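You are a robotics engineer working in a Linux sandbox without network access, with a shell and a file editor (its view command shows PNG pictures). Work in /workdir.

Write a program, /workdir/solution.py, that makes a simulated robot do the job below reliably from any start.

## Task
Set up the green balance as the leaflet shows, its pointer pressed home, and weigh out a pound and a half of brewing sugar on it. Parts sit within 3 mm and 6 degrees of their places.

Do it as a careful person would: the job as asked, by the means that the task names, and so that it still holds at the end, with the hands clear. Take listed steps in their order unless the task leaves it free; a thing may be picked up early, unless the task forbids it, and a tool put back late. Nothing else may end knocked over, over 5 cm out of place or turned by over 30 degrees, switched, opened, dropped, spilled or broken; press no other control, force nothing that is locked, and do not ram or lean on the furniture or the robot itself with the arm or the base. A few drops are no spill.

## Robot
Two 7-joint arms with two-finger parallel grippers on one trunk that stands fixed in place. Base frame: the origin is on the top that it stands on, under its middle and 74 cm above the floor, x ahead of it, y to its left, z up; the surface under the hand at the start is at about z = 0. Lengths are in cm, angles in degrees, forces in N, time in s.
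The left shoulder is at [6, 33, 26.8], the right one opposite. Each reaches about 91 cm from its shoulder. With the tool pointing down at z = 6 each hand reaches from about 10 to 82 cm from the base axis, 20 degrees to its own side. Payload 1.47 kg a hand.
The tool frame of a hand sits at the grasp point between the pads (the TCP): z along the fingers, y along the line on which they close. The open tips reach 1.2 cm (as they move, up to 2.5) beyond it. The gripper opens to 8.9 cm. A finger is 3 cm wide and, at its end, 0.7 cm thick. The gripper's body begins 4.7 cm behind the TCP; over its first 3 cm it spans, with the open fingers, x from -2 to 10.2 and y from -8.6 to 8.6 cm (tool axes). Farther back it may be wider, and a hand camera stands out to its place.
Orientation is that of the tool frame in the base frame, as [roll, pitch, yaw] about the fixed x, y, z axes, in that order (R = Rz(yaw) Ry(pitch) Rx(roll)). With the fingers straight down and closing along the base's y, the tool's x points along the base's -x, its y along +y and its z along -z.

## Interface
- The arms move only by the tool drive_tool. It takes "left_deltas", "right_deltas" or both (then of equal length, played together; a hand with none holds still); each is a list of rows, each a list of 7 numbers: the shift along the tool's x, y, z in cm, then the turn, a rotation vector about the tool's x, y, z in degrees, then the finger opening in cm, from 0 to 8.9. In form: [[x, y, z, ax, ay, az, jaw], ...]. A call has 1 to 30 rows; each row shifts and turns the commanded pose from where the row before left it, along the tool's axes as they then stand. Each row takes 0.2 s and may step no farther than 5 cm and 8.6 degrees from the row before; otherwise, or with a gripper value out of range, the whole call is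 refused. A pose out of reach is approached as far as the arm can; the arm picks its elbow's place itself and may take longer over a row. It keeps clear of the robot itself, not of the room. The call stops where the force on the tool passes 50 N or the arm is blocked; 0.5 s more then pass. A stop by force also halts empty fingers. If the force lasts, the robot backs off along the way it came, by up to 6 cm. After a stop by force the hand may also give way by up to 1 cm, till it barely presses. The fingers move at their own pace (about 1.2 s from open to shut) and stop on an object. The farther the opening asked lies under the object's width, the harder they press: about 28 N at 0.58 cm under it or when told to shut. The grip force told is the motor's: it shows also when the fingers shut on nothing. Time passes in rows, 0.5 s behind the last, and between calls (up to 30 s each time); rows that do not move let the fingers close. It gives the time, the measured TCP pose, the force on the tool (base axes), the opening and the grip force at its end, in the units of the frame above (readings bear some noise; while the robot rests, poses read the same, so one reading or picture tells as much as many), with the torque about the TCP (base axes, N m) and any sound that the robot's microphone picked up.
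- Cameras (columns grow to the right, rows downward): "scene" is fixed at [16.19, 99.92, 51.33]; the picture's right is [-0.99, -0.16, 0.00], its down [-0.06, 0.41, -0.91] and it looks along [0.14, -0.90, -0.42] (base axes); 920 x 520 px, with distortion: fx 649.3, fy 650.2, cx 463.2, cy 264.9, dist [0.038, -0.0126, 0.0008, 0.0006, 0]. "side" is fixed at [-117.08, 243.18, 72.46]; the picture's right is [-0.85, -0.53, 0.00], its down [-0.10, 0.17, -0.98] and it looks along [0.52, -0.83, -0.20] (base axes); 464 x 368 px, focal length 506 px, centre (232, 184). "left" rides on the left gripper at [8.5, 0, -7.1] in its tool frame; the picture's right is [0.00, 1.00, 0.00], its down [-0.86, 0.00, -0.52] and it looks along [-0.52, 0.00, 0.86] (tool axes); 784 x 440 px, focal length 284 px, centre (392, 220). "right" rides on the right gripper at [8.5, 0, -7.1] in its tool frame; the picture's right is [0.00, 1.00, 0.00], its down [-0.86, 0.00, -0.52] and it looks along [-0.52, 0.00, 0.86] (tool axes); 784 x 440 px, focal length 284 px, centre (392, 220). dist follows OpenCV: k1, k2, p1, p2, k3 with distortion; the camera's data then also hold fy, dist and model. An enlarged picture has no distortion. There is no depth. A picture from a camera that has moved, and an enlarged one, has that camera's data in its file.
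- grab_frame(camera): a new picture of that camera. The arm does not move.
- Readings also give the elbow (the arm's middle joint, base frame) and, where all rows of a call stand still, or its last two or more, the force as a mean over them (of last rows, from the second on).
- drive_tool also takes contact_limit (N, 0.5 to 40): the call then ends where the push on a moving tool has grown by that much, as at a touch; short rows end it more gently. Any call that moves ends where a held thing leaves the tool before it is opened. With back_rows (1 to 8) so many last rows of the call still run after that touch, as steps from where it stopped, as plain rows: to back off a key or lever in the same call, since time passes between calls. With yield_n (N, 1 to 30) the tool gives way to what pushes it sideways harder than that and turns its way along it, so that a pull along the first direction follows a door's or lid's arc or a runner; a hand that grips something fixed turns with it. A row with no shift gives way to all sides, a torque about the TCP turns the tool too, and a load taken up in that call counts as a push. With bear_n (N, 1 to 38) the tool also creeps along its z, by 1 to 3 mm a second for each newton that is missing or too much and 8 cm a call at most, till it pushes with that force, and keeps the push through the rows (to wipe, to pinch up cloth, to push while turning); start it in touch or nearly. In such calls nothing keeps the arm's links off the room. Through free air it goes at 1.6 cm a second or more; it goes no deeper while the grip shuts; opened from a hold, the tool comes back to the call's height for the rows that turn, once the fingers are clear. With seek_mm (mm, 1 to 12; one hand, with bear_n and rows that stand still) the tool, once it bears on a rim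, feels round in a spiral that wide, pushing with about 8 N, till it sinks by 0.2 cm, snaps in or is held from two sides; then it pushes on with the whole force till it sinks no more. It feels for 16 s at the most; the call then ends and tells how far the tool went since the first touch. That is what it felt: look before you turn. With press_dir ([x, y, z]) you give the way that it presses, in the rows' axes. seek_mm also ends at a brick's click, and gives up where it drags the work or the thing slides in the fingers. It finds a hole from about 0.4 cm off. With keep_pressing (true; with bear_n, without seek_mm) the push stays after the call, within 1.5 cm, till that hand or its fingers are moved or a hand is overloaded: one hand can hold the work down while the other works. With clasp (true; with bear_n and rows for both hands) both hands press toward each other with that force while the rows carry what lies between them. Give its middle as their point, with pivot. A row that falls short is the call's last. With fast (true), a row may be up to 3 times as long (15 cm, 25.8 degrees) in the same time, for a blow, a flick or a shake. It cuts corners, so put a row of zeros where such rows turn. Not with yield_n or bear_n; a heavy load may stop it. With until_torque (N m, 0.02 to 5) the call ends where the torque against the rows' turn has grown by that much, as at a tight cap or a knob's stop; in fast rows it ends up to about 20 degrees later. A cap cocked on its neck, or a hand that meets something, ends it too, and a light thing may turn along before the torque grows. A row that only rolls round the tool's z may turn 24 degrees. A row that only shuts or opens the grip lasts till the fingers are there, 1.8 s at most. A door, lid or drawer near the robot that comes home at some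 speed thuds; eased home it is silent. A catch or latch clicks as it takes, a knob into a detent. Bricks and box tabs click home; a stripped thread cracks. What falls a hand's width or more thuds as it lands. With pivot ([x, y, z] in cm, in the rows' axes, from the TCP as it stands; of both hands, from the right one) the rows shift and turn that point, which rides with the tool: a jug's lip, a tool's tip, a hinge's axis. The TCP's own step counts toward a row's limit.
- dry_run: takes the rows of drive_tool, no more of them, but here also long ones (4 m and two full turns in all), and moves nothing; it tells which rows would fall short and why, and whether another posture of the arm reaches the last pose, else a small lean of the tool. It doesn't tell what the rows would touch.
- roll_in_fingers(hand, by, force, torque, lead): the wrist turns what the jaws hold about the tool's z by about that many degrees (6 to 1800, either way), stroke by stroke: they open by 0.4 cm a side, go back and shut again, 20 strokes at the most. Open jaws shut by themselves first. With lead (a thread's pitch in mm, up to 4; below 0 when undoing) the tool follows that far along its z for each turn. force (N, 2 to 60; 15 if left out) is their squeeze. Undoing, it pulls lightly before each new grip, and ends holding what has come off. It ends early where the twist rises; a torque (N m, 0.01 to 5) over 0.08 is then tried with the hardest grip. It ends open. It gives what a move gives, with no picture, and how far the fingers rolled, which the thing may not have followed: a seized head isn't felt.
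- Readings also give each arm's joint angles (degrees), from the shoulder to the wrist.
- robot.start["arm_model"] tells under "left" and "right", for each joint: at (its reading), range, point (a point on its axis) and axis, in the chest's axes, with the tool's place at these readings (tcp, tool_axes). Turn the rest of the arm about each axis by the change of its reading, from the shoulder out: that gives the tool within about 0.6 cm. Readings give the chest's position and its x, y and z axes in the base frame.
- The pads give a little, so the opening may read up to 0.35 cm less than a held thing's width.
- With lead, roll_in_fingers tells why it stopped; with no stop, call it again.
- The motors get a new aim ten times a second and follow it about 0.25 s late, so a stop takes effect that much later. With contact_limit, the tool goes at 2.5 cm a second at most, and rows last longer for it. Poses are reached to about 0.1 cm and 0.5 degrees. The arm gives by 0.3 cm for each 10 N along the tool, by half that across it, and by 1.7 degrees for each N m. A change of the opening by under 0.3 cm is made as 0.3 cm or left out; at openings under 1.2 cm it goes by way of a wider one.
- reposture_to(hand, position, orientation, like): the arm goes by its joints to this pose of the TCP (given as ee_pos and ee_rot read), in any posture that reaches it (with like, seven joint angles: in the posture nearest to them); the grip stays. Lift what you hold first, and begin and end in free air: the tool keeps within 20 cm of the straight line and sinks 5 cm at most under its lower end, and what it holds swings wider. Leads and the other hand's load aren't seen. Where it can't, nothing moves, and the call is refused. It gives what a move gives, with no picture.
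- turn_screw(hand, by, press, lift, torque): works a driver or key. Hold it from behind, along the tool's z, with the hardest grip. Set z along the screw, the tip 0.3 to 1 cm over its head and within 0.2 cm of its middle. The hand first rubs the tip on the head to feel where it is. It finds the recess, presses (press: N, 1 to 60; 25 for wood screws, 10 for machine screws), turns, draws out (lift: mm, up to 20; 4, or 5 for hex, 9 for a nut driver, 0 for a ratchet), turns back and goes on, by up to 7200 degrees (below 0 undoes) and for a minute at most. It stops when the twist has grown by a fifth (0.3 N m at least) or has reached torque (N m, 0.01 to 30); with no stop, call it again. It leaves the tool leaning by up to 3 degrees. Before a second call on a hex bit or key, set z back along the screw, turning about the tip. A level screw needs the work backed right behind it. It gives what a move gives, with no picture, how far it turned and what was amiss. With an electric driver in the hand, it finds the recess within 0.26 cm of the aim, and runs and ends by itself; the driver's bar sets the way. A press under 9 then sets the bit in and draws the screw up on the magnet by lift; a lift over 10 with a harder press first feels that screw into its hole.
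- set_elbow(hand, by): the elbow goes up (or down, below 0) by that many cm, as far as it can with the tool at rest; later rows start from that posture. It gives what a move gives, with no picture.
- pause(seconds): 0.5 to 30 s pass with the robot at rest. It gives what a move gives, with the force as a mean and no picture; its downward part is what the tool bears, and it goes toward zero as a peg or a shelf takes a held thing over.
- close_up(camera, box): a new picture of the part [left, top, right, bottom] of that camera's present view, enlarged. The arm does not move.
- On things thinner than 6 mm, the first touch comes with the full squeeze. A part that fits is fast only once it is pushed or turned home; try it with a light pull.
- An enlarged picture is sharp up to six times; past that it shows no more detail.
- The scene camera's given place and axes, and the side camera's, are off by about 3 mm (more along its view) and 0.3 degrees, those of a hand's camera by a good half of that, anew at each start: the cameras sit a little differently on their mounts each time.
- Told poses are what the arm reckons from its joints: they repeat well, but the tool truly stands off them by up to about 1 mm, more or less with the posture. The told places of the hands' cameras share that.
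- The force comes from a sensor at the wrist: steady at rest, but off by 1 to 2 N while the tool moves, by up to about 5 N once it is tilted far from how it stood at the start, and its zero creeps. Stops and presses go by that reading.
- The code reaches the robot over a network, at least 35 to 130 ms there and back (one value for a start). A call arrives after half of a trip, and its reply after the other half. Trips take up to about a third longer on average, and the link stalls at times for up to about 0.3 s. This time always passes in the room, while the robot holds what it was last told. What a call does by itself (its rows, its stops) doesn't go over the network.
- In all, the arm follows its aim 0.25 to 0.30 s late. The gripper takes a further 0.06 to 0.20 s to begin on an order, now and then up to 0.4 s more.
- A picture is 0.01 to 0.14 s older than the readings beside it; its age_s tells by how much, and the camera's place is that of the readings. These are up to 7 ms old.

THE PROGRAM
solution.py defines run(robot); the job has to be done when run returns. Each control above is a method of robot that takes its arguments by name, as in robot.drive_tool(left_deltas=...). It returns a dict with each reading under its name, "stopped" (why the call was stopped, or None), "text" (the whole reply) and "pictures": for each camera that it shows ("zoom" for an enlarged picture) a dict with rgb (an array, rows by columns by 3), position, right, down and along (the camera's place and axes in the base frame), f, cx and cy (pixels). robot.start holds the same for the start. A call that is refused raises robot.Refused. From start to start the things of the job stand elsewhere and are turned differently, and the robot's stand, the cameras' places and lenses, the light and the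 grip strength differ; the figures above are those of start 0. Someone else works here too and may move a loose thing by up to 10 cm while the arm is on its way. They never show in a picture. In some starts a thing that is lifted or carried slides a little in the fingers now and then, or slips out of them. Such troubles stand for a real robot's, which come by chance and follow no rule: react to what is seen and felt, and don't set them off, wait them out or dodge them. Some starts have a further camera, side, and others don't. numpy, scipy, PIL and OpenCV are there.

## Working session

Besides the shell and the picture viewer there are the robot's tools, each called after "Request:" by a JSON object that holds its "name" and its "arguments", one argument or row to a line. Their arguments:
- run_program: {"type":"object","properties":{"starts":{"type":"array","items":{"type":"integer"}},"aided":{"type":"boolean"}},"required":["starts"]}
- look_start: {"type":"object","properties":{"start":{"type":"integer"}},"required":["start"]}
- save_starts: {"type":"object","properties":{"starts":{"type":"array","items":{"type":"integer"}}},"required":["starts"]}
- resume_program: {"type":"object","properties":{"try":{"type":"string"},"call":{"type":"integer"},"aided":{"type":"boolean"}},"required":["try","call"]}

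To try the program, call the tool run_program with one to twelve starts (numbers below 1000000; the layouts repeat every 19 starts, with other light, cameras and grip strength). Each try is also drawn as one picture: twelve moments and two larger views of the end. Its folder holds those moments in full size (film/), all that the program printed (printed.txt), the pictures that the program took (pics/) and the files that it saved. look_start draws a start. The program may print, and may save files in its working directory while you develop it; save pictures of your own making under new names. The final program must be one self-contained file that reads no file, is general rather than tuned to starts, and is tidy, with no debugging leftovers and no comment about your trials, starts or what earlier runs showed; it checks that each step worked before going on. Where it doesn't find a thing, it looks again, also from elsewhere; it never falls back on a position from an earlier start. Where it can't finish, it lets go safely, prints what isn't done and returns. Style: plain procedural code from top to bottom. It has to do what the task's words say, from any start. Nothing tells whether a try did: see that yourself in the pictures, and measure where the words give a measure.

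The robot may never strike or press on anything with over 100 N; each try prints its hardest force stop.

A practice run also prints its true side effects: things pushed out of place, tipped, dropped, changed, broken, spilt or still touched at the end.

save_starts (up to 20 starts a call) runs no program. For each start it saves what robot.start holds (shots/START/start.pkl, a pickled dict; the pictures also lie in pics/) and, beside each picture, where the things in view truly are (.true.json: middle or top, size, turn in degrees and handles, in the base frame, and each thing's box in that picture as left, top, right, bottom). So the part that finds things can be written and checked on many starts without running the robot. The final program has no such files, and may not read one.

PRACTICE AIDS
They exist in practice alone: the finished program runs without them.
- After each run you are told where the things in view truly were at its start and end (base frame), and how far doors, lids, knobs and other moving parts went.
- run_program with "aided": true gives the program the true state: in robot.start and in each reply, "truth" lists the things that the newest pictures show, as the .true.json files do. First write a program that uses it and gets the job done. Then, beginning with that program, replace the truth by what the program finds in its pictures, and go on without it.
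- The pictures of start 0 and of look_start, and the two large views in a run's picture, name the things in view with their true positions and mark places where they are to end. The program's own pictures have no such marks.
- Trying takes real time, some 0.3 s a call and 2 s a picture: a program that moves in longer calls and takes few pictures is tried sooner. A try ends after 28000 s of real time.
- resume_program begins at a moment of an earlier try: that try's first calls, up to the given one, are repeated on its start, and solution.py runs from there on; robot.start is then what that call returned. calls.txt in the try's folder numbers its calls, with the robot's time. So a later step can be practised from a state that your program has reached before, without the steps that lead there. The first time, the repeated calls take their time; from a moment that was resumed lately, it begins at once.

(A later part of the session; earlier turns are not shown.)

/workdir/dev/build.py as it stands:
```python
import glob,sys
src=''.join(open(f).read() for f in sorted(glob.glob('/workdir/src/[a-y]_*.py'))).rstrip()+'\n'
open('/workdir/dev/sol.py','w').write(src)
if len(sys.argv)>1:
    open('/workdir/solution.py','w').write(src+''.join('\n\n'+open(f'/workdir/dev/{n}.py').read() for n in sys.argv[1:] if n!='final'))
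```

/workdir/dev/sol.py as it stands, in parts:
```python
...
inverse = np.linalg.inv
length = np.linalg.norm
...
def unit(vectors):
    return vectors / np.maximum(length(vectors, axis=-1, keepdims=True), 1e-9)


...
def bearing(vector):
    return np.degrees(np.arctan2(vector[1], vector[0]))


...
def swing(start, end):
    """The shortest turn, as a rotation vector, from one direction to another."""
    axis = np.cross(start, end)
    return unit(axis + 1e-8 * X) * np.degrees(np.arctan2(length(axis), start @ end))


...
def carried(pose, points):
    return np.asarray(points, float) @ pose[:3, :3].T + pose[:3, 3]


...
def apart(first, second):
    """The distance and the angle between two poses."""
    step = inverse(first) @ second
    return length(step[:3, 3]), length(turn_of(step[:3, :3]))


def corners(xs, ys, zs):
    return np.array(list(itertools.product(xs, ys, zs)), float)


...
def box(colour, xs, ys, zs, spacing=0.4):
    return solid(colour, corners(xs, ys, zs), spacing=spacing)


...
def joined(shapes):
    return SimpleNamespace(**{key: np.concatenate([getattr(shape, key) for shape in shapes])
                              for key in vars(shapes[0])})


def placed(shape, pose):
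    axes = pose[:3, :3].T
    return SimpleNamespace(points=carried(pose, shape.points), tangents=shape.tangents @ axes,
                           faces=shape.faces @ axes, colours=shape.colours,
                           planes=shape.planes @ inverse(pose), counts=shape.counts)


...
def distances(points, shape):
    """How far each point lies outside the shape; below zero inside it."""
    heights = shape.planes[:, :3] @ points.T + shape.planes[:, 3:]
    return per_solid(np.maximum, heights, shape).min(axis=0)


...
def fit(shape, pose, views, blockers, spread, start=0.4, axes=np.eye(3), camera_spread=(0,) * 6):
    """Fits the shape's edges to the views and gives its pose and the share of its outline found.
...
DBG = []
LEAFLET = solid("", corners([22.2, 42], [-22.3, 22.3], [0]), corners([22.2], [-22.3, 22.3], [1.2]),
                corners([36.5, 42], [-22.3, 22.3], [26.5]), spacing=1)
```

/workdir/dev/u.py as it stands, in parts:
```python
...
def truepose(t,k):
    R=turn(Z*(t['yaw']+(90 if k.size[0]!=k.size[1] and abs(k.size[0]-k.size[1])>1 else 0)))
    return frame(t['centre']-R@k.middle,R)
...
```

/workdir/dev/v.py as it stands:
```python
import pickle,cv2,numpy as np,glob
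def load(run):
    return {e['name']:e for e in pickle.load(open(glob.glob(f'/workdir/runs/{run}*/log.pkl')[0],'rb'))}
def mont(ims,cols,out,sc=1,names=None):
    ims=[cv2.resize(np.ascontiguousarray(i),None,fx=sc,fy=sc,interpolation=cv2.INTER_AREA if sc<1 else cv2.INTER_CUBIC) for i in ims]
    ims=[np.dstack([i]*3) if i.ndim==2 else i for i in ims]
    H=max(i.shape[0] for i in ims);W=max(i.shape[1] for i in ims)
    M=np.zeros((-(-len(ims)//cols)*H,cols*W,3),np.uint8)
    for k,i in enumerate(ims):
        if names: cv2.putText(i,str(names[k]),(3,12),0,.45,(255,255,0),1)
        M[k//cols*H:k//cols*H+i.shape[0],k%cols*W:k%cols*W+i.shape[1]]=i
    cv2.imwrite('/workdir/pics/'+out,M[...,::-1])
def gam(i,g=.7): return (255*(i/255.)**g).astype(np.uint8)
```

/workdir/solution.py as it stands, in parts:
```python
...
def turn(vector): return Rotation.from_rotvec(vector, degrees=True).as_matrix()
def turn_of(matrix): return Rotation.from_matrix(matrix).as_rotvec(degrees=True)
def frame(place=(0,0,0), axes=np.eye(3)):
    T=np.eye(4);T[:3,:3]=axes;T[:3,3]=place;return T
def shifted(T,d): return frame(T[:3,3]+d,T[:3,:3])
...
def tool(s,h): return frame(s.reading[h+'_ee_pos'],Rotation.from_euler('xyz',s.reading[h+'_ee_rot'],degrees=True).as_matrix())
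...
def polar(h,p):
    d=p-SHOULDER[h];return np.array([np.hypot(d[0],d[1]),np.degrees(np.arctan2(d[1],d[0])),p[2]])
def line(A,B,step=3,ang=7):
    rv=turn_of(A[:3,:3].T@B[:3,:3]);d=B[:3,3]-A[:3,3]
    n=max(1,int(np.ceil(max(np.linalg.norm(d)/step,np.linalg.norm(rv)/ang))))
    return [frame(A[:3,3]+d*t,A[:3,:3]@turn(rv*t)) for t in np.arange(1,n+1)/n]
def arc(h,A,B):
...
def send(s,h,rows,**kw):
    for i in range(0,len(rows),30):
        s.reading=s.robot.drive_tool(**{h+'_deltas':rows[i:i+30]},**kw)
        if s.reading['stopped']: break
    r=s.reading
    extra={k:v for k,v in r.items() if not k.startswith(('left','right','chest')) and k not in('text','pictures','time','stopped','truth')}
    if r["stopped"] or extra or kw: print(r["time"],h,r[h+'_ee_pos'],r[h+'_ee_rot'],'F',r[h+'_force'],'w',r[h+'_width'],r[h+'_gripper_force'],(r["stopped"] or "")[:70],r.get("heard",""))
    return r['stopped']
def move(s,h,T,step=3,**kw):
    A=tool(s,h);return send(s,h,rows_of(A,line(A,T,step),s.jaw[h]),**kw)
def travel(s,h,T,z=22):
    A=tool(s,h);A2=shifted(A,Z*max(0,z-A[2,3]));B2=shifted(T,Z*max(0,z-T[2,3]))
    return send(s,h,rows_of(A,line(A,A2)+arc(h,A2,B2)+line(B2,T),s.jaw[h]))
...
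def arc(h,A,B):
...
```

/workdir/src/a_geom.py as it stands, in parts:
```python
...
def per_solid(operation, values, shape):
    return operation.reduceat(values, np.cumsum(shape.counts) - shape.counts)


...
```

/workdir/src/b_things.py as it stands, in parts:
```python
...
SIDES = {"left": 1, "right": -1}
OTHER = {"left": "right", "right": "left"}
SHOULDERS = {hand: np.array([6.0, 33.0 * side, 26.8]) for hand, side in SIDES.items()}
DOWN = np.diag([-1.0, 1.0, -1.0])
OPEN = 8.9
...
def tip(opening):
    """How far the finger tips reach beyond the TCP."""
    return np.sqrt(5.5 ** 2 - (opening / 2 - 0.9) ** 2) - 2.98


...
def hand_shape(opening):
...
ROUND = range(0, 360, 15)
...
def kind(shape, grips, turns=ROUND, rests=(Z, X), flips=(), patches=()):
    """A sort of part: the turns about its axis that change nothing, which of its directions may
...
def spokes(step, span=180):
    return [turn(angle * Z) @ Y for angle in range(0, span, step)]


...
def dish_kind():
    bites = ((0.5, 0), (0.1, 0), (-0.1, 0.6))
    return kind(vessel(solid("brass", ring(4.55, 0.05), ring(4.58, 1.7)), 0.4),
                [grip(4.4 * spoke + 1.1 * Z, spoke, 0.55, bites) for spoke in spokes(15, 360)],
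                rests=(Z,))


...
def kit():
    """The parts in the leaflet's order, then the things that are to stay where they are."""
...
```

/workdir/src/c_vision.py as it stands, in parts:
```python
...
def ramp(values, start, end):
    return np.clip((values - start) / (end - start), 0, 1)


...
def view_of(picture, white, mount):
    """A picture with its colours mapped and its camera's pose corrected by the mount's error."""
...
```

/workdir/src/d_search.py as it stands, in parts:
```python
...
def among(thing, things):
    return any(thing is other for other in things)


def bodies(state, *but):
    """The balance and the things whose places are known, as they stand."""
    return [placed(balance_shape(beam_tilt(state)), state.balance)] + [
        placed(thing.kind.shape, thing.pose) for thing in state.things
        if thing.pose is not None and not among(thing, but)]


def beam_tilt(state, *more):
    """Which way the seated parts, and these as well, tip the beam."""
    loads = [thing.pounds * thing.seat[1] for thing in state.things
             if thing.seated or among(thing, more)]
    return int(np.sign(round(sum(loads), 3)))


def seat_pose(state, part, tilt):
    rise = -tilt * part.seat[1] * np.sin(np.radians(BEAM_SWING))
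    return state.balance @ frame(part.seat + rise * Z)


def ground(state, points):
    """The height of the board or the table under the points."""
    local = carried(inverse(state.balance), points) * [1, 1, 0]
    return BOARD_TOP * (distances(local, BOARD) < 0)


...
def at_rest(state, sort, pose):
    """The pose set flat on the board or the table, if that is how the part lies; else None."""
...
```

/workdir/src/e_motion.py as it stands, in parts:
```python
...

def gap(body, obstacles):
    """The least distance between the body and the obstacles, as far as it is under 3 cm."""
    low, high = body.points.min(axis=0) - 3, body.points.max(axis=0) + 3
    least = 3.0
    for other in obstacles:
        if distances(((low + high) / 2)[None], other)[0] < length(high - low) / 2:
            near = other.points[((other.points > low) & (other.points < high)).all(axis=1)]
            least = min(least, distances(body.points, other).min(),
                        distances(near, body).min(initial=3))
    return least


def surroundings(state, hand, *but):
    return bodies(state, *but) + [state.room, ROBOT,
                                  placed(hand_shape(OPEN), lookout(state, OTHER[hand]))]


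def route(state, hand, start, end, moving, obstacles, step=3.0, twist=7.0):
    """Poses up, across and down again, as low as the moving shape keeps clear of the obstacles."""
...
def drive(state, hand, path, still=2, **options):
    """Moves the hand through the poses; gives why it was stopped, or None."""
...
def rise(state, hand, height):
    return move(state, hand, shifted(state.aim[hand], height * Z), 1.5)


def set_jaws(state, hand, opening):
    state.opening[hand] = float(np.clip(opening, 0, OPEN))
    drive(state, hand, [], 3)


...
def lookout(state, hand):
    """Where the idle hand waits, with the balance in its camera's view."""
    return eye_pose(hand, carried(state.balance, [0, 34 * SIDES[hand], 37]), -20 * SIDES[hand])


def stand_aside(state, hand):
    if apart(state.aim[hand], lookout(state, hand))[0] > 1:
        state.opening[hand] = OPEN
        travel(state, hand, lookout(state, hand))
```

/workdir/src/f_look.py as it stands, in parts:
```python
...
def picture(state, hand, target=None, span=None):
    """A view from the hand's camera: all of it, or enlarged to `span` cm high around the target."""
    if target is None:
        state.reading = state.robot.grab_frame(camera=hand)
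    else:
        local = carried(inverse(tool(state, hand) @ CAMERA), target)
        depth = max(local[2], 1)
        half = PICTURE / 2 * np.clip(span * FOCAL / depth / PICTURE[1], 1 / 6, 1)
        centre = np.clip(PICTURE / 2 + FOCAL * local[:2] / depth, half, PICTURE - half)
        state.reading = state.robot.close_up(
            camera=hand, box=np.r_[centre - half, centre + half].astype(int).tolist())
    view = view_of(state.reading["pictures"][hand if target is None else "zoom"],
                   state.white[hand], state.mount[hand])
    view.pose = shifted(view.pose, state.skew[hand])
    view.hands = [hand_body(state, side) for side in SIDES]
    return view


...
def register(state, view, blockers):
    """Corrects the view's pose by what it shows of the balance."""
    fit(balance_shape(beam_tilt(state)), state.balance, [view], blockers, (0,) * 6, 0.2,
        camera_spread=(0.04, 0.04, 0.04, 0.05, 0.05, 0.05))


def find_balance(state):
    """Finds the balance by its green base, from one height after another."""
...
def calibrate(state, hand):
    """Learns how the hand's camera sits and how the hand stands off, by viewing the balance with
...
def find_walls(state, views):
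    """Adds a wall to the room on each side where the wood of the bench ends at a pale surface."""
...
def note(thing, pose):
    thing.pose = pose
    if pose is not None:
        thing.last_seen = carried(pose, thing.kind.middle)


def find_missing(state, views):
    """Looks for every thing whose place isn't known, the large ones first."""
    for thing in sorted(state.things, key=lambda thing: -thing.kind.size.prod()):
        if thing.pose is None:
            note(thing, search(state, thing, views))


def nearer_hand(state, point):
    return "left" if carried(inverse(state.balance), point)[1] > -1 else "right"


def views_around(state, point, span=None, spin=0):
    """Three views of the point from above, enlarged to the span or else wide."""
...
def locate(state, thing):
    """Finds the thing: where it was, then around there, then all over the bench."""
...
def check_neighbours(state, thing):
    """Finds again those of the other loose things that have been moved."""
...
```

```bash
cd /workdir && sed -i 's/grip(4.4 \* spoke/grip(4.31 * spoke/' src/b_things.py && cat > src/g_plan.py <<'E'
# ---------------------------------------------------------------------------------------------
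# Choosing grasps
# ---------------------------------------------------------------------------------------------

RELEASE = 0.9
EASY, HARD = 7.0, 14.0


def lean_cost(downward):
    lean = np.degrees(np.arccos(np.clip(downward, -1, 1)))
    return (lean / 45) ** 2 + HARD * (lean > 75)


def strain(hand, pose):
    """How awkward the pose is for the arm."""
    _, azimuth, _, yaw, *_ = polar(hand, pose)
    wrist = carried(pose, -25 * Z) - SHOULDERS[hand]
    return (lean_cost(-pose[2, 2]) + 0.5 * ramp(pose[2, 0], 0, -0.5)
            + 4 * ramp(length(wrist[:2]), 22, 12) + 4 * ramp(length(wrist), 56, 68)
            + 3 * ramp(abs(yaw - azimuth - 170 * SIDES[hand]), 150, 178))


def tightness(distance, least, roomy):
    return 3 * ramp(distance, roomy, least) ** 2 + HARD * (distance < least)


def grasps(sort, pose):
    """The ways to take the part as it lies: a cost, the grip and the hand's pose."""
    for choice in sort.grips:
        point, closing = carried(pose, choice.point), pose[:3, :3] @ choice.closing
        for pitch in range(-70, 71, 10) if abs(closing[2]) < 0.95 else ():
            ahead = turn(pitch * closing) @ unit(closing * closing[2] - Z)
            for side, (rank, (depth, offset)) in itertools.product((1, -1), enumerate(choice.bites)):
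                across = np.cross(side * closing, ahead)
                place = (point + (depth - tip(choice.width)) * ahead
                         + np.copysign(offset, across[2] + 1e-6) * across)
                yield choice.cost + 0.25 * rank, choice, frame(place, np.c_[across, side * closing, ahead])


def crowding(state, pose, openings, obstacles):
    """The cost of having the hand at the pose, from how near it comes to anything."""
    hands = [placed(hand_shape(opening), pose) for opening in openings]
    floor = min((hand.points[:, 2] - ground(state, hand.points)).min() for hand in hands)
    if floor < 0.05:
        return HARD
    return tightness(floor, 0.05, 0.25) / 3 + tightness(min(gap(hand, obstacles) for hand in hands), 0.08, 0.8)


def way_out(moving, pose, obstacles, least, straight):
    """The cheapest first step for the moving shape from the pose to free air, with its cost."""
    steps = [4 * Z, -5 * pose[:3, 2]] + [0.7 * Z + 5 * spoke for spoke in spokes(45, 360)]
    best = (np.inf, None)
    for step, cost in zip(steps[:1] if straight else steps, [0, 0.2] + [1] * 8):
        if cost < best[0]:
            distance = min(gap(placed(moving, shifted(pose, shift)), obstacles)
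                           for shift in (step / 2, step, step + 2 * Z, step + 4 * Z, step + 7 * Z))
            best = min(best, (cost + tightness(distance, least, least + 0.5), step), key=lambda way: way[0])
    return best


def loaded_hand(part, plan):
    return joined([hand_shape(plan.width), placed(part.kind.shape, plan.hold)])


def in_reach(state, plan):
    """Whether the arm can go from where it is through the pick to the place."""
    poses = [state.aim[plan.hand]]
    for pose in (plan.pick, plan.goal @ inverse(plan.hold)):
        above = shifted(pose, max(8, 20 - pose[2, 3]) * Z)
        poses += [*arc(plan.hand, poses[-1], above, 15, 45), pose, above]
    steps = [inverse(before) @ after for before, after in zip(poses, poses[1:])]
    rows = [np.r_[step[:3, 3], turn_of(step[:3, :3]), OPEN].tolist() for step in steps]
    try:
        return "fall short" not in state.robot.dry_run(**{plan.hand + "_deltas": rows})["text"]
    except state.robot.Refused:
        return False


def plan_move(state, part, pose, goals, limit, ignored=()):
    """The cheapest way to take the part from the pose to one of the goals (each a cost and a
    pose), or None if all cost more than the limit. The dearer checks are made last, and only on
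    the ways that are still the cheapest."""
    body = placed(part.kind.shape, pose)
    middle = carried(pose, part.kind.middle)
    on_balance = body.points[:, 2].min() > 7 and pose[2, 2] > 0.95
    obstacles = {hand: surroundings(state, hand, part, *ignored) for hand in SIDES}
    upward = np.array([goal[2, :3] for _, goal in goals]) @ pose[:3, :3].T
    queue, order, unreached = [], itertools.count(), []

    def offer(stage, plan, added, ahead=0.0, **changes):
        if plan.cost + added + ahead < limit:
            plan = SimpleNamespace(**{**vars(plan), **changes, "cost": plan.cost + added})
            heapq.heappush(queue, (plan.cost + ahead, next(order), stage, plan))

    for (cost, choice, pick), hand in itertools.product(grasps(part.kind, pose), SIDES):
        across = -SIDES[hand] * carried(inverse(state.balance), middle)[1]
        cost += 1.5 * (hand != nearer_hand(state, middle)) + max(0, across) / 10
        offer("pick", SimpleNamespace(cost=0, hand=hand, width=choice.width, pick=pick), cost,
              lean_cost(-pick[2, 2]) + lean_cost(-(upward @ pick[:3, 2]).min()))
    for _ in range(4000):
        if not queue or len(unreached) > 25:
            break
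        _, _, stage, plan = heapq.heappop(queue)
        around = obstacles[plan.hand]
        if stage == "pick":
            cost, opening = min((crowding(state, plan.pick, (opening, plan.width), around) + extra, opening)
                                for opening, extra in ((min(OPEN, plan.width + 2.2), 0), (plan.width + 1, 0.5)))
            cost += strain(plan.hand, plan.pick)
            if plan.cost + cost < limit and gap(placed(hand_shape(opening), plan.pick), [body]) > 0.12:
                hold = inverse(plan.pick) @ pose
                for extra, goal in goals:
                    place = goal @ inverse(hold)
                    twist = abs(polar(plan.hand, place)[3] - polar(plan.hand, plan.pick)[3])
                    offer("place", plan, cost + extra + strain(plan.hand, place) + twist / 500,
                          opening=opening, hold=hold, goal=goal)
        elif stage == "place":
            place = plan.goal @ inverse(plan.hold)
            offer("ways", plan, max(crowding(state, place, (plan.width, plan.width + RELEASE), around),
                                    crowding(state, shifted(place, 4 * Z), (plan.width + RELEASE,), around)))
        elif stage == "ways":
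            cost_in, way_in = way_out(hand_shape(plan.opening), plan.pick, around + [body], 0.05, False)
            cost_up, way_up = way_out(loaded_hand(part, plan), plan.pick, around,
                                      -9 if on_balance else -0.2, on_balance)
            offer("reach", plan, cost_in + cost_up, way_in=way_in, way_up=way_up)
        else:
            ends = np.r_[SIDES[plan.hand], plan.pick[:3, :3].ravel(),
                         (plan.goal @ inverse(plan.hold))[:3, :3].ravel()]
            if all(length(ends - other) > 0.3 for other in unreached):
                if in_reach(state, plan):
                    return plan
                unreached.append(ends)
    return None


def seat_goals(state, part):
    """The part's poses in its seat. The pointer may be let go part way down its pin."""
    seat = seat_pose(state, part, beam_tilt(state, part))
    lifts = (0.2, 0.4, 0.6, 0.75, 0.9) if part.name == "pointer" else (0,)
    return [(3 * lift ** 2, seat @ frame(lift * Z, turn(angle * Z)))
            for angle in part.kind.turns for lift in lifts]


def free_spots(state, part):
    """Roomy places on the board or the table to set the part down, best first."""
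    points = carried(state.balance, corners(range(-8, 30, 2), range(-52, 45, 2), [0]))
    radius = part.kind.size.max() / 2
    edges = np.array([ground(state, points + (radius + 0.5) * spoke) for spoke in spokes(90, 360)])
    points = (points + edges[0, :, None] * Z)[(edges == edges[0]).all(axis=0)]
    others = joined(bodies(state, part) + [state.room, ROBOT])
    room = np.min([distances(points + z * Z, others) for z in (0.2, 1.5, 8)], axis=0) - radius
    reach = np.min([length((points - shoulder)[:, :2], axis=1) for shoulder in SHOULDERS.values()], axis=0)
    scores = np.minimum(room, 7) - length(points - part.last_seen, axis=1) / 12 + np.minimum(reach, 36) / 4
    spots = []
    for index in np.argsort(-scores):
        if room[index] > 1 and all(length(points[index] - spot) > 8 for spot in spots):
            spots.append(points[index])
    return spots[:3]


def resting_goals(sort, spot, up, yaws=ROUND):
    """Poses of the part at rest on the spot with its direction `up` upward."""
    middle = spot + abs(sort.size @ up) / 2 * Z
    return [(0, frame(middle, turn(yaw * Z) @ turn(swing(up, Z))) @ frame(-sort.middle)) for yaw in yaws]


def plan_relay(state, part):
    """A move to a pose on the bench from which the part is easier to take to its seat."""
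    sort, spots = part.kind, free_spots(state, part)
    for spot in spots if among(Z, sort.rests) else ():
        plan = plan_move(state, part, part.pose, resting_goals(sort, spot, Z), EASY)
        if plan:
            return plan
    sides = [side * up for up in sort.rests if up is not Z for side in (1, -1)]
    for spot, heading in itertools.product(spots if sides else (), (180, 135, 225, 90, 270)):
        up = max(sides, key=lambda side: part.pose[2, :3] @ side)
        goals = resting_goals(sort, spot, up, [heading - bearing(turn(swing(up, Z)) @ Z)])
        plan = plan_move(state, part, part.pose, goals, HARD)
        if plan and plan_move(state, part, plan.goal, seat_goals(state, part), EASY):
            return plan
    return None


def plan_clearing(state, part):
    """Another part of the job that is in this one's way, and a move that sets it aside."""
    others = [other for other in state.things if other.seat and other.pose is not None
              and not other.seated and other is not part]
    for other in sorted(others, key=lambda other: length(other.last_seen - part.last_seen))[:3]:
        if plan_move(state, part, part.pose, [(0, shifted(part.pose, 20 * Z))], EASY, [other]):
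            for spot in free_spots(state, other):
                plan = plan_move(state, other, other.pose, resting_goals(other.kind, spot, Z), HARD)
                if plan:
                    return other, plan
    return part, None


E
cat > src/h_steps.py <<'E'
# ---------------------------------------------------------------------------------------------
# Handling a part
# ---------------------------------------------------------------------------------------------

def holding(state, plan):
    return (abs(state.reading[plan.hand + "_width"] - plan.width - 0.15) < 0.42
            and state.reading[plan.hand + "_gripper_force"] > 5)


def let_go(state, plan):
    set_jaws(state, plan.hand, max(plan.width, state.reading[plan.hand + "_width"]) + RELEASE)
    rise(state, plan.hand, 6)


def pick_up(state, part, plan):
    """Takes the part as planned and lifts it clear; gives whether it is in the hand."""
    hand = plan.hand
    stand_aside(state, OTHER[hand])
    state.opening[hand] = plan.opening
    if travel(state, hand, shifted(plan.pick, plan.way_in + 2 * Z)):
        return False
    view = picture(state, hand, part.last_seen, part.kind.size.max() + 6)
    pose, support = fit(part.kind.shape, part.pose, [view], bodies(state, part),
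                        (0.15, 0.15, 0, 0, 0, 3))
    if support < 0.2 or length(carried(pose, part.kind.middle) - part.last_seen) > 0.6:
        return False
    pick = pose @ inverse(plan.hold)
    entry = shifted(pick, plan.way_in)
    if drive(state, hand, line(state.aim[hand], entry) + line(entry, pick, 0.4), contact_limit=5):
        move(state, hand, entry, 1)
        return False
    set_jaws(state, hand, plan.width - 0.55)
    if holding(state, plan):
        drive(state, hand, line(pick, shifted(pick, 0.5 * Z), 0.3)
              + line(shifted(pick, 0.5 * Z), shifted(pick, plan.way_up)), contact_limit=15)
    if not holding(state, plan):
        set_jaws(state, hand, plan.opening)
        move(state, hand, entry, 1)
        return False
    part.pose = None
    return True


def measure_hold(state, part, plan):
    """Sees with both cameras how the part sits in the fingers, and keeps that in the plan."""
    shape, hand_pose = part.kind.shape, tool(state, plan.hand)
    expected = hand_pose @ plan.hold
    target = carried(expected, part.kind.middle) - 2 * Z
    views = [picture(state, hand, target, part.kind.size.max() + 8) for hand in SIDES]
    for view in views:
        register(state, view, bodies(state)[1:] + [placed(shape, expected)])
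    spread = np.array([0.3, 0.05, 0.3, 1, 6, 1])
    results = [fit(shape, expected, views, bodies(state), spread, start, hand_pose[:3, :3])
               for start in (0.2, 0.8)]
    pose, support = results[int(results[1][1] > results[0][1] + 0.03)]
    if support > 0.2:
        plan.hold = inverse(hand_pose) @ pose


def nearest_goal(part, plan, hand_pose):
    """The plan's goal, for a round part turned about its axis as the part is now."""
    if part.kind.turns is not ROUND:
        return plan.goal
    return plan.goal @ frame(axes=turn(bearing((inverse(plan.goal) @ hand_pose @ plan.hold)[:, 0]) * Z))


def lower(state, plan, place, depth):
    """Lowers the hand to the place, slowly where the part enters its seat `depth` above it, and
    gives way where it rubs; gives how far above the place it got."""
    hand = plan.hand
    for _ in range(4):
        path = [state.aim[hand]]
        for height, step in ((depth + 0.3, 0.4), (max(depth - 0.6, 0), 0.1), (0.3, 0.3), (-0.05, 0.1)):
            if path[-1][2, 3] > place[2, 3] + height:
                path += line(path[-1], shifted(place, height * Z), step)
        stopped = drive(state, hand, path[1:], contact_limit=4)
        short = tool(state, hand)[2, 3] - place[2, 3]
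        if not stopped or not holding(state, plan) or short < 0.3 or short > depth - 0.4:
            break
        place = shifted(place, 0.06 * unit(np.array(state.reading[hand + "_force"]) * [1, 1, 0]))
    return short


def put_down(state, part, plan, depth):
    """Carries the held part to the plan's goal, which it enters `depth` higher, and leaves it
    there; gives whether it went in."""
    hand, went_in = plan.hand, False
    above = shifted(plan.goal @ inverse(plan.hold), (depth + 2) * Z)
    drive(state, hand, route(state, hand, state.aim[hand], above, loaded_hand(part, plan),
                             surroundings(state, hand)))
    for offset in [0 * X, 0 * X] + [0.18 * spoke for spoke in spokes(60, 360)]:
        if not holding(state, plan):
            break
        measure_hold(state, part, plan)
        place = shifted(nearest_goal(part, plan, tool(state, hand)), offset) @ inverse(plan.hold)
        move(state, hand, shifted(place, (depth + 1.5) * Z), 1)
        short = lower(state, plan, place, depth)
        went_in = short < max(0.3, depth - 1.5)
        if went_in:
            break
        move(state, hand, shifted(place, (depth + 2) * Z), 0.5)
    pose = tool(state, hand) @ plan.hold
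    part.last_seen = carried(pose, part.kind.middle) * [1, 1, 0] + 3 * Z
    note(part, pose if went_in else None)
    let_go(state, plan)
    return went_in


def seat_error(state, part):
    """Measures the seated part; gives how far it is off, as a share of what is allowed."""
    seat = seat_pose(state, part, beam_tilt(state))
    middle = carried(seat, part.kind.middle)
    views = views_around(state, middle, 22)
    for view in views:
        register(state, view, bodies(state)[1:])
    pose, support = fit(part.kind.shape, seat, views, bodies(state, part), (0.5, 0.5, 0.4, 3, 3, 6))
    shift = carried(pose, part.kind.middle) - middle
    angle = length(swing(pose[:3, 2], Z)) if part.kind.turns is ROUND else apart(pose, seat)[1]
    note(part, pose)
    return np.inf if support < 0.25 else max(length(shift[:2]) / 0.25, abs(shift[2]) / 0.4, angle / 5)


def press_pointer(state, part):
    """Presses on the shoulder of the pointer's hub, harder each time, until it snaps home."""
    hand = nearer_hand(state, part.last_seen)
    shoulder = carried(seat_pose(state, part, 0), 2 * Z)
    over = min((frame(shoulder + (tip(0.8) + 0.6) * Z, state.balance[:3, :3] @ turn(yaw * Z) @ DOWN)
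                for yaw in (0, 180)), key=lambda pose: strain(hand, pose))
    state.opening[hand] = 2.5
    if travel(state, hand, shifted(over, 6 * Z)) or move(state, hand, over, 0.4, contact_limit=4):
        rise(state, hand, 6)
        return False
    set_jaws(state, hand, 0.8)
    for force in (12, 20, 28, 38, 38):
        drive(state, hand, [], 10, bear_n=force)
        if "snap" in str(state.reading.get("heard")):
            break
    snapped = "snap" in str(state.reading.get("heard"))
    state.aim[hand] = tool(state, hand)
    rise(state, hand, 0.6)
    set_jaws(state, hand, 2.5)
    rise(state, hand, 6)
    return snapped


# ---------------------------------------------------------------------------------------------
# The job
# ---------------------------------------------------------------------------------------------

def take_handiest(state, part):
    """Of like parts, lets this one stand for the one that is most upright."""
    alike = [other for other in state.things
             if other.kind is part.kind and not other.seated and other.pose is not None]
    other = max(alike, key=lambda other: round(other.pose[2, 2], 1), default=part)
    part.pose, other.pose = other.pose, part.pose
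    part.last_seen, other.last_seen = other.last_seen, part.last_seen


def seat_part(state, part):
    """Gets the part into its seat from wherever it is; gives whether it is seen to sit there."""
    for attempt in range(14):
        take_handiest(state, part)
        if not locate(state, part):
            return False
        check_neighbours(state, part)
        plan = plan_move(state, part, part.pose, seat_goals(state, part), HARD)
        if not plan or plan.cost > EASY:
            moved, detour = part, plan_relay(state, part)
            if not plan and not detour:
                moved, detour = plan_clearing(state, part)
            if detour and (not plan or detour.cost < plan.cost - 3):
                if pick_up(state, moved, detour):
                    put_down(state, moved, detour, 0)
                continue
        if plan and pick_up(state, part, plan):
            mouth = part.mouth + seat_pose(state, part, beam_tilt(state))[2, 3] - part.seat[2]
            part.seated = put_down(state, part, plan, mouth - plan.goal[2, 3])
            if part.seated and seat_error(state, part) < 1 + 0.1 * attempt:
                return True
            part.seated = False
    return False


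def do_job(state):
    """Works through the leaflet; gives what isn't done, or None."""
    if not find_balance(state):
        return "the balance was not found, so nothing is set up"
    find_missing(state, calibrate(state, "right") + calibrate(state, "left"))
    for part in state.things:
        if part.seat and not seat_part(state, part):
            return f"the {part.name} is not in its place, and the steps after it are left"
        if part.name == "pointer" and not any(press_pointer(state, part) for _ in range(3)):
            return "the pointer did not snap home, and the steps after it are left"
    return None


def run(robot):
    state = SimpleNamespace(robot=robot, reading=robot.start, things=kit(), balance=None, room=None,
                            random=np.random.default_rng(0),
                            opening={hand: OPEN for hand in SIDES},
                            white={hand: np.array([1.06, 1.0, 0.94]) for hand in SIDES},
                            mount={hand: frame() for hand in SIDES},
                            skew={hand: np.zeros(3) for hand in SIDES})
    state.aim = {hand: tool(state, hand) for hand in SIDES}
    undone = do_job(state)
    if state.room:
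        for hand in SIDES:
            stand_aside(state, hand)
    print(f"Not done: {undone}." if undone else "The balance is set up and the sugar weighed out.")
E
cat > dev/dbg.py <<'E'
# ---- development logging (not part of the final program)
import pickle as _pk, time as _time, traceback as _tb, os as _os
np.set_printoptions(precision=2, suppress=True, linewidth=200)
_G = SimpleNamespace(calls=[], f=None, state=None, truth=[], fits=[])
def _log(*a): print(f'[{len(_G.calls)}]', *a, file=_G.f, flush=True)
def _ps(k, P):
    if P is None: return 'None'
    return '%s tilt %.0f yaw %.0f' % (carried(P, k.middle), length(swing(P[:3, 2], Z)), bearing(P[:3, 2] if abs(P[2, 2]) < .7 else P[:3, 0]))
def _hs(P): return '%s lean %.0f@%.0f cam %.0f' % (P[:3, 3], length(swing(Z, -P[:3, 2])), bearing(-P[:3, 2]), bearing(P[:3, 0]))
_KEY = {'pan': 'brass pan', 'weight dish': 'dish'}
def _tr(th, P):
    key = 'brewing' if 'brewing' in th.name else 'granul' if 'granul' in th.name else _KEY.get(th.name, th.name)
    c = [t for t in _G.truth if key in t['name']]
    if not c: return ''
    if P is None: return 'TRUE ' + str([(t['centre'], t['tilt']) for t in c])
    m = carried(P, th.kind.middle) + (0 if key != 'pointer' else 0); t = min(c, key=lambda t: length(t['centre'] - m))
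    return 'err %s true tilt %s yaw %s' % (m - t['centre'], t['tilt'], t['yaw'])
class _Rec:
    def __init__(s, robot): s.r = robot; s.Refused = robot.Refused; s.start = robot.start
    def __getattr__(s, n):
        def call(**k):
            try: r = getattr(s.r, n)(**k)
            except s.r.Refused as e:
                _G.calls.append((n, k, None)); _log('REFUSED', n, str(e)[:200]); raise
            q = dict(r); q['pictures'] = {c: {**p, 'rgb': cv2.imencode('.png', p['rgb'], [cv2.IMWRITE_PNG_COMPRESSION, 1])[1]} for c, p in (r.get('pictures') or {}).items()} if not _os.environ.get('REPLAY') else {}
            _G.calls.append((n, k, q))
            if r.get('truth') and n != 'dry_run': _G.truth = r['truth']
            if n == 'dry_run' and 'fall short' in r['text']: _log('   dry:', r['text'][:130].replace('\n', ' '))
            if n == 'drive_tool' and (r['stopped'] or r.get('heard') or 'bear_n' in k):
                h = 'left' if 'left_deltas' in k else 'right'
                _log('   STOP' if r['stopped'] else '   ', h, r[h + '_ee_pos'], 'F', r[h + '_force'], 'w', r[h + '_width'], (r['stopped'] or '')[:50], r.get('heard') or '', k.get('bear_n', ''))
            return r
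        return call
def _wrap(name, after):
    f = globals().get(name)
    if f is None: return
    def g(*a, **k):
        t = _time.process_time(); n = len(_G.fits); pre = after(None, None, *a) if getattr(after, 'pre', 0) else None
        r = f(*a, **k); _G.recent = _G.fits[n:]; _G.pre = pre
        after(r, _time.process_time() - t, *a); return r
    globals()[name] = g
def _sup(): return ' '.join('%.2f' % s for _, s, _ in _G.recent)
_wrap('fit', lambda r, t, *a: _G.fits.append((r[0], r[1], (a if _os.environ.get('REPLAY') and _G.keep(len(_G.calls)) else None))))
_wrap('find_balance', lambda r, t, s: _log('balance', r, s.balance[:3, 3], _sup(), s.white))
_wrap('calibrate', lambda r, t, s, h: _log('cal', h, s.mount[h][:3, 3], turn_of(s.mount[h][:3, :3]), 'skew', s.skew[h], 'yaw %.2f' % bearing(s.balance[:3, 0]), _sup()))
_wrap('find_walls', lambda r, t, s, v: _log('walls', [(p @ s.balance).round(1) for p in s.room.planes[s.room.counts[0]:] if (p @ s.balance)[3] > 0]))
_wrap('search', lambda r, t, s, th, *a: (_log(' search', th.name[:12], _ps(th.kind, r), 'sup', np.sort([d[3] for d in DBG])[::-1][:3], _tr(th, r) if len(a[0]) < 4 else '', '%.0fs' % t), DBG.clear()))
_wrap('has_moved', lambda r, t, s, th, v: r and _log(' MOVED?', th.name, _sup()))
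_wrap('plan_move', lambda r, t, s, th, *a: _log(' plan', th.name[:12], '%.0fs' % t, r and '%s cost %.1f w %.1f open %.1f pick %s place %s goal %s in %s up %s' % (r.hand, r.cost, r.width, r.opening, _hs(r.pick), _hs(r.goal @ inverse(r.hold)), r.goal[:3, 3], r.way_in.round(0), r.way_up.round(0))))
_wrap('pick_up', lambda r, t, s, th, p: _log(' pick', r, _sup(), _G.recent and carried(_G.recent[0][0], th.kind.middle) - th.last_seen, 'w', s.reading[p.hand + '_width'], s.reading[p.hand + '_gripper_force']))
def _mh(r, t, s, th, p):
    if t is None: return p.hold
    D = p.hold @ inverse(_G.pre); T = tool(s, p.hand)
    _log(' hold', _sup(), 'shift', carried(p.hold, th.kind.middle) - carried(_G.pre, th.kind.middle), turn_of(D[:3, :3]).round(1), _tr(th, T @ p.hold), 'lag', (T - s.aim[p.hand])[:3, 3])
_mh.pre = 1; _wrap('measure_hold', _mh)
_wrap('lower', lambda r, t, s, p, place, d: _log(' lower short %.2f of %.2f' % (r, d), 'F', s.reading[p.hand + '_force'], 'off', (tool(s, p.hand) - place)[:2, 3]))
_wrap('put_down', lambda r, t, *a: r or _log(' put_down FAILED'))
_wrap('seat_error', lambda r, t, s, th: _log(' seat_error %.2f' % r, _sup(), carried(th.pose, th.kind.middle) - carried(seat_pose(s, th, beam_tilt(s)), th.kind.middle), _ps(th.kind, th.pose), _tr(th, th.pose)))
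_wrap('seat_part', lambda r, t, s, th: _log('==', th.name, r, 't=%.0f' % s.reading['time']))
_wrap('press_pointer', lambda r, t, *a: _log('== press', r))
_wrap('drive', lambda r, t, s, h, *a: r == 'the hand fell short' and _log('   FELL SHORT', h, _hs(tool(s, h)), s.reading['text'][:150].replace('\n', ' ')))
_job = do_job
def do_job(state):
    _G.state = state; return _job(state)
_run = run
def run(robot):
    _G.f = _G.f or open('log.txt', 'w')
    try: _run(_Rec(robot))
    except Exception:
        _log(_tb.format_exc()); print('CRASH')
    finally:
        if not _os.environ.get('REPLAY'):
            _pk.dump(({k: v for k, v in robot.start.items() if k != 'pictures'}, _G.calls), open('rec.pkl', 'wb'))
E
python - <<'E'
p='src/h_steps.py';s=open(p).read()
s=s.replace('''    find_missing(state, calibrate(state, "right") + calibrate(state, "left"))
''','''    views = calibrate(state, "right") + calibrate(state, "left")
    find_walls(state, views)
    find_missing(state, views)
''')
open(p,'w').write(s)
E
python dev/build.py dbg && python -c "import solution" && wc -l solution.py
```

```text
1438 solution.py
```

Request:
{"name": "run_program", "arguments": {
  "starts": [30],
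  "aided": true
}}

```text
start 30: the program ran to its end; ended at 4 s after 3 calls; force stops 0; side effects: none; picture: runs/008_start30/film.png
truly, at the start (base frame, cm): scale plate middle [45.5, 12.5, 3.8], turned -90.0 degrees; round weight dish middle [24.0, 30.1, 1.8], turned -18.0 degrees; long brass pan middle [30.5, -16.5, 2.4], turned -90.0 degrees; one-pound weight middle [39.0, 27.5, 2.1], turned -90.0 degrees; half-pound weight middle [35.3, 43.1, 1.9], turned 62.0 degrees; half-pound brewing sugar pack middle [50.7, -29.4, 6.8], turned 134.0 degrees; half-pound brewing sugar pack middle [27.4, -25.4, 6.8], turned 105.0 degrees; half-pound brewing sugar pack middle [47.5, -16.5, 6.8], turned -90.0 degrees; red pointer middle [39.6, 14.9, 1.6], turned 95.0 degrees; weight spike middle [30.5, 15.0, 8.8], turned to 0.0 degrees (shut -5.0, open 5.0); pan cradle middle [30.5, -5.0, 8.5], turned to 0.0 degrees (shut -5.0, open 5.0); half-pound granulated sugar pack middle [47.5, -7.0, 5.7], turned -90.0 degrees; balance beam middle [30.5, 5.0, 6.7], turned to 0.0 degrees (shut -4.0, open 4.0); kitchen balance middle [30.5, 5.0, 5.3], turned -90.0 degrees; quarter-pound weight middle [47.0, 24.0, 1.8], turned -90.0 degrees; grey work board middle [35.5, 5.0, 1.1], turned -90.0 degrees
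truly, at the end (base frame, cm): scale plate middle [45.5, 12.5, 3.8], turned -90.0 degrees; round weight dish middle [24.0, 30.1, 1.8], turned -18.0 degrees; long brass pan middle [30.5, -16.5, 2.4], turned -90.0 degrees; one-pound weight middle [39.0, 27.5, 2.1], turned -90.0 degrees; half-pound weight middle [35.3, 43.1, 1.9], turned 62.0 degrees; half-pound brewing sugar pack middle [50.7, -29.4, 6.8], turned 134.0 degrees; half-pound brewing sugar pack middle [27.4, -25.4, 6.8], turned 105.0 degrees; half-pound brewing sugar pack middle [47.5, -16.5, 6.8], turned -90.0 degrees; red pointer middle [39.6, 14.9, 1.6], turned 95.0 degrees; weight spike middle [30.5, 15.0, 8.8], turned to 0.0 degrees (shut -5.0, open 5.0); quarter-pound weight middle [47.0, 24.0, 1.8], turned -90.0 degrees; pan cradle middle [30.5, -5.0, 8.5], turned to 0.0 degrees (shut -5.0, open 5.0); half-pound granulated sugar pack middle [47.5, -7.0, 5.7], turned -90.0 degrees; balance beam middle [30.5, 5.0, 6.7], turned to 0.0 degrees (shut -4.0, open 4.0); balance leaflet middle [62.5, 5.0, 13.3], turned -90.0 degrees; kitchen balance middle [30.5, 5.0, 5.3], turned -90.0 degrees
truly, parts that move: weight spike turns from -5 (shut) to 5 (open) degrees: 0 at the start, 0 to 0 on the way, 0 at the end; pan cradle turns from -5 (shut) to 5 (open) degrees: 0 at the start, 0 to 0 on the way, 0 at the end; balance beam turns from -4 (shut) to 4 (open) degrees: 0 at the start, 0 to 0 on the way, 0 at the end
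CRASH
```

```bash
cd /workdir && cat runs/008_start30/log.txt | tail -20; cat > dev/replay.py <<'E'
import os,sys,io;os.environ['REPLAY']='1'
from u import *
class Done(Exception): pass
class Fake:
    class Refused(Exception): pass
    def __init__(s,run,until):
        s.start,s.calls=pickle.load(open(glob.glob(f'/workdir/runs/{run}/rec.pkl')[0],'rb'));s.i=0;s.until=until
    def __getattr__(s,n):
        def call(**k):
            if s.i>=min(len(s.calls),s.until): raise Done('end of recording')
            m,kk,r=s.calls[s.i];s.i+=1
            if m!=n: raise Done(f'diverged {m} {n}')
            if r is None: raise s.Refused('x')
            return {**r,'pictures':{c:{**p,'rgb':cv2.imdecode(p['rgb'],1)} for c,p in r['pictures'].items()}}
        return call
def replay(run,first=0,until=10**9,own=True):
    """own: use the run's own solution.py; returns its module namespace"""
    src=open(f'/workdir/runs/{run}/solution.py').read() if own else open('/workdir/dev/sol.py').read()+'\n'+open('/workdir/dev/dbg.py').read()
    M={};open('/tmp/rp.py','w').write(src);exec(compile(src,'/tmp/rp.py','exec'),M);M['_G'].f=io.StringIO();M['_G'].keep=lambda n:n>=first
    M['run'](Fake(run,until));return M
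E
```

```text
    undone = do_job(state)
  File "solution.py", line 1429, in do_job
    _G.state = state; return _job(state)
                             ~~~~^^^^^^^
  File "solution.py", line 1338, in do_job
    if not find_balance(state):
           ~~~~~~~~~~~~^^^^^^^
  File "solution.py", line 1404, in g
    r = f(*a, **k); _G.recent = _G.fits[n:]; _G.pre = pre
  File "solution.py", line 825, in find_balance
    views = [picture(state, hand) for hand in SIDES]
             ~~~~~~~^^^^^^^^^^^^^
  File "solution.py", line 801, in picture
    view.hands = [hand_body(state, side) for side in SIDES]
                  ~~~~~~~~~^^^^^^^^^^^^^
  File "solution.py", line 668, in hand_body
    opening = np.clip(round(state.reading[hand + "_width"], 1), 0, OPEN)
                            ~~~~~~~~~~~~~^^^^^^^^^^^^^^^^^
KeyError: 'left_width'
```

```bash
cd /workdir && python - <<'E'
p='src/f_look.py';s=open(p).read()
s=s.replace('state.reading = state.robot.grab_frame(camera=hand)','taken = state.robot.grab_frame(camera=hand)["pictures"][hand]')
s=s.replace('''        state.reading = state.robot.close_up(
            camera=hand, box=np.r_[centre - half, centre + half].astype(int).tolist())
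    view = view_of(state.reading["pictures"][hand if target is None else "zoom"],
                   state.white[hand], state.mount[hand])
''','''        part = np.r_[centre - half, centre + half].astype(int).tolist()
        taken = state.robot.close_up(camera=hand, box=part)["pictures"]["zoom"]
    view = view_of(taken, state.white[hand], state.mount[hand])
''')
open(p,'w').write(s)
E
python dev/build.py dbg
cat > dev/t_plan.py <<'E'
from u import *
import pickle
def truth(st):
    T={}
    for f in glob.glob(f'/workdir/shots/{st}/pics/*.true.json'):
        for t in json.load(open(f))['things']: T[t['name'],tuple(np.round(t['centre']))]=t
    return list(T.values())
KEY={'pan':'brass pan','weight dish':'dish'}
def mkstate(st):
    T=truth(st);B=np.array([t for t in T if t['name']=='balance beam'][0]['centre'])*[1,1,0]
    S=SimpleNamespace(things=kit(),balance=frame(B),robot=SimpleNamespace(dry_run=lambda **k:{'text':''},Refused=KeyError))
    S.room=placed(joined([LEAFLET,box('',[41,60],[-90,90],[-5,90],30),box('',[-90,90],[-80,-62],[-5,90],30)]),S.balance);S.aim={h:lookout(S,h) for h in SIDES}
    for th in S.things:
        key='brewing' if 'brewing' in th.name else 'granul' if 'granul' in th.name else KEY.get(th.name,th.name)
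        c=[t for t in T if key in t['name']]
        if c:
            t=c[0];T.remove(t);k=th.kind
            if t['tilt']>60:
                R=turn(Z*t['yaw'])@turn(Y*90);P=frame(t['centre']-R@k.middle,R)
            else: P=truepose(t,k)
            Q=at_rest(S,k,P);note(th,P if Q is None else Q)
    return S
hs=lambda P:'lean %.0f@%.0f cam %.0f'%(length(swing(Z,-P[:3,2])),bearing(-P[:3,2]),bearing(P[:3,0]))
if __name__=='__main__':
  for st in map(int,sys.argv[1:]):
    S=mkstate(st);print('==',st)
    for th in S.things:
        if not th.seat: continue
        take_handiest(S,th)
        if th.pose is not None:
            t=time.time();p=plan_move(S,th,th.pose,seat_goals(S,th),HARD)
            d=lambda p:p and '%s %.1f w%.1f o%.1f pick %s place %s z%.2f in %s up %s'%(p.hand[0],p.cost,p.width,p.opening,hs(p.pick),hs(p.goal@inverse(p.hold)),p.goal[2,3],p.way_in.round(0),p.way_up.round(0))
            if not p or p.cost>1.5 or time.time()-t>5: print(th.name[:10],'%.0fs'%(time.time()-t),d(p))
            if not p or p.cost>EASY:
                t=time.time();q=plan_relay(S,th);print('   relay %.0fs'%(time.time()-t),d(q),q and q.goal[:3,3])
                if not q and not p: o,q=plan_clearing(S,th);print('   clear',o.name,d(q))
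        th.seated=True
        for o in S.things:
            if o.seated: note(o,seat_pose(S,o,beam_tilt(S)))
E
cd dev && python t_plan.py 11 0
```

```text
== 11
pointer 23s l 8.8 w1.4 o3.6 pick lean 50@95 cam -85 place lean 40@-120 cam -120 z8.25 in [-0.  4.  3.] up [0. 0. 4.]
   relay 268s None None
weight dis 21s None
   relay 1s l 0.0 w0.6 o2.8 pick lean 0@-180 cam 87 place lean 0@-180 cam 90 z-0.05 in [0. 0. 4.] up [0. 0. 4.] [52.5  45.   -0.05]
one-pound  26s None
   relay 1s l 0.0 w5.8 o8.0 pick lean 0@-180 cam 90 place lean 0@-180 cam 90 z0.90 in [0. 0. 4.] up [0. 0. 4.] [46.5 37.   0.9]
== 0
pointer 1s None
   relay 59s None None
   clear pointer None
weight dis 22s None
   relay 2s l 0.3 w0.6 o2.8 pick lean 0@-180 cam 88 place lean 0@-180 cam 90 z0.85 in [0. 0. 4.] up [0. 0. 4.] [32.5  31.    0.85]
one-pound  30s None
   relay 0s l 0.0 w5.8 o8.0 pick lean 0@-180 cam -33 place lean 0@-180 cam -30 z0.90 in [0. 0. 4.] up [0. 0. 4.] [46.5 39.   0.9]
third pack 1s None
   relay 0s r 4.8 w5.3 o7.5 pick lean 20@-27 cam -27 place lean 70@-135 cam 45 z0.00 in [0. 0. 4.] up [0. 0. 4.] [ 58.5 -31.    0. ]
```

```bash
cd /workdir && python - <<'E'
p='src/a_geom.py';s=open(p).read()
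s=s.replace('''    return operation.reduceat(values, np.cumsum(shape.counts) - shape.counts)
''','''    ends = np.cumsum(shape.counts).tolist()
    return np.array([operation.reduce(values[start:end]) for start, end in zip([0] + ends, ends)])
''')
open(p,'w').write(s)
p='src/e_motion.py';s=open(p).read()
a=s.index('def gap(');b=s.index('def surroundings')
s=s[:a]+'''def gap(body, obstacles):
    """The least distance between the body and the obstacles, as far as it is under 1.5 cm."""
    least = 1.5
    low, high = body.points.min(axis=0) - least, body.points.max(axis=0) + least
    middle, radius = (low + high) / 2, length(high - low) / 2
    for other in obstacles:
        if least > -0.3 and distances(middle[None], other)[0] < radius:
            near = other.points[(np.abs(other.points - middle) < high - middle).all(axis=1)]
            least = min(least, distances(body.points, other).min(),
                        distances(near, body).min() if len(near) else least)
    return least


'''+s[b:]
open(p,'w').write(s)
p='src/g_plan.py';s=open(p).read()
s=s.replace("choice.cost + 0.25 * rank,","choice.cost + 0.6 * rank / len(choice.bites),")
s=s.replace("seat = seat_pose(state, part, beam_tilt(state, part))\n    lifts","seat = seat_pose(state, part, beam_tilt(state))\n    lifts")
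s=s.replace('''def crowding(state, pose, openings, obstacles):''','''def crowding(state, pose, openings, obstacles, roomy):''')
s=s.replace('''    hands = [placed(hand_shape(opening), pose) for opening in openings]
    floor = min((hand.points[:, 2] - ground(state, hand.points)).min() for hand in hands)
    if floor < 0.05:
        return HARD
    return tightness(floor, 0.05, 0.25) / 3 + tightness(min(gap(hand, obstacles) for hand in hands), 0.08, 0.8)
''','''    cost = 0.0
    for opening in openings:
        if cost < HARD:
            hand = placed(hand_shape(opening), pose)
            floor = tightness((hand.points[:, 2] - ground(state, hand.points)).min(), 0.04, 0.16)
            cost = max(cost, floor + (floor < HARD and tightness(gap(hand, obstacles), 0.06, roomy)))
    return cost
''')
s=s.replace("crowding(state, plan.pick, (opening, plan.width), around)","crowding(state, plan.pick, (plan.width, opening), around, 0.7)")
s=s.replace('''            offer("ways", plan, max(crowding(state, place, (plan.width, plan.width + RELEASE), around),
                                    crowding(state, shifted(place, 4 * Z), (plan.width + RELEASE,), around)))
''','''            offer("over", plan, crowding(state, place, (plan.width, plan.width + RELEASE), around, 0.3))
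        elif stage == "over":
            offer("ways", plan, max(crowding(state, shifted(plan.goal @ inverse(plan.hold), height * Z),
                                             (plan.width + RELEASE,), around, 0.3) for height in (2, 5)))
''')
open(p,'w').write(s)
p='src/h_steps.py';s=open(p).read()
s=s.replace('''            mouth = part.mouth + seat_pose(state, part, beam_tilt(state))[2, 3] - part.seat[2]
            part.seated = put_down(state, part, plan, mouth - plan.goal[2, 3])
''','''            before, after = (seat_pose(state, part, beam_tilt(state, *more))[2, 3] for more in ((), (part,)))
            plan.goal = shifted(plan.goal, (after - before) * Z)
            part.seated = put_down(state, part, plan, part.mouth - part.seat[2] + before - plan.goal[2, 3])
''')
open(p,'w').write(s)
E
cd dev && python -m cProfile -s tottime t_plan.py 11 | head -24 | cut -c1-170; cd ..; python dev/build.py dbg
```

```text
== 11
pointer 8s l 5.9 w1.4 o3.6 pick lean 50@95 cam -85 place lean 40@-120 cam -120 z8.25 in [-0.  4.  3.] up [0. 0. 4.]
weight dis 12s l 0.8 w0.6 o2.8 pick lean 20@-93 cam 87 place lean 20@-90 cam 90 z8.90 in [0. 0. 4.] up [0. 0. 4.]
         16799608 function calls (16764885 primitive calls) in 25.021 seconds

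   Ordered by: internal time

   ncalls  tottime  percall  cumtime  percall filename:lineno(function)
   156857    3.221    0.000    6.819    0.000 sol.py:133(distances)
   991867    2.757    0.000    2.757    0.000 {method 'reduce' of 'numpy.ufunc' objects}
    66991    1.144    0.000    1.656    0.000 _index_tricks_impl.py:344(__getitem__)
    66700    1.120    0.000    3.682    0.000 numeric.py:1556(cross)
     8676    1.059    0.000    8.676    0.001 sol.py:702(gap)
   401412    0.903    0.000    1.429    0.000 numeric.py:1420(normalize_axis_tuple)
    10215    0.896    0.000    1.351    0.000 sol.py:121(placed)
   235170    0.791    0.000    1.408    0.000 _linalg.py:2623(norm)
   156857    0.771    0.000    3.187    0.000 sol.py:128(per_solid)
    72239    0.657    0.000    1.390    0.000 _linalg.py:557(inv)
    59198    0.645    0.000    8.335    0.000 sol.py:673(polar)
   200706    0.623    0.000    2.332    0.000 numeric.py:1482(moveaxis)
    61368    0.605    0.000    0.605    0.000 sol.py:38(turn)
    59214    0.557    0.000    4.897    0.000 sol.py:46(swing)
    70197    0.479    0.000    0.500    0.000 sol.py:58(carried)
   560725    0.478    0.000    0.478    0.000 {built-in method numpy.array}
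```

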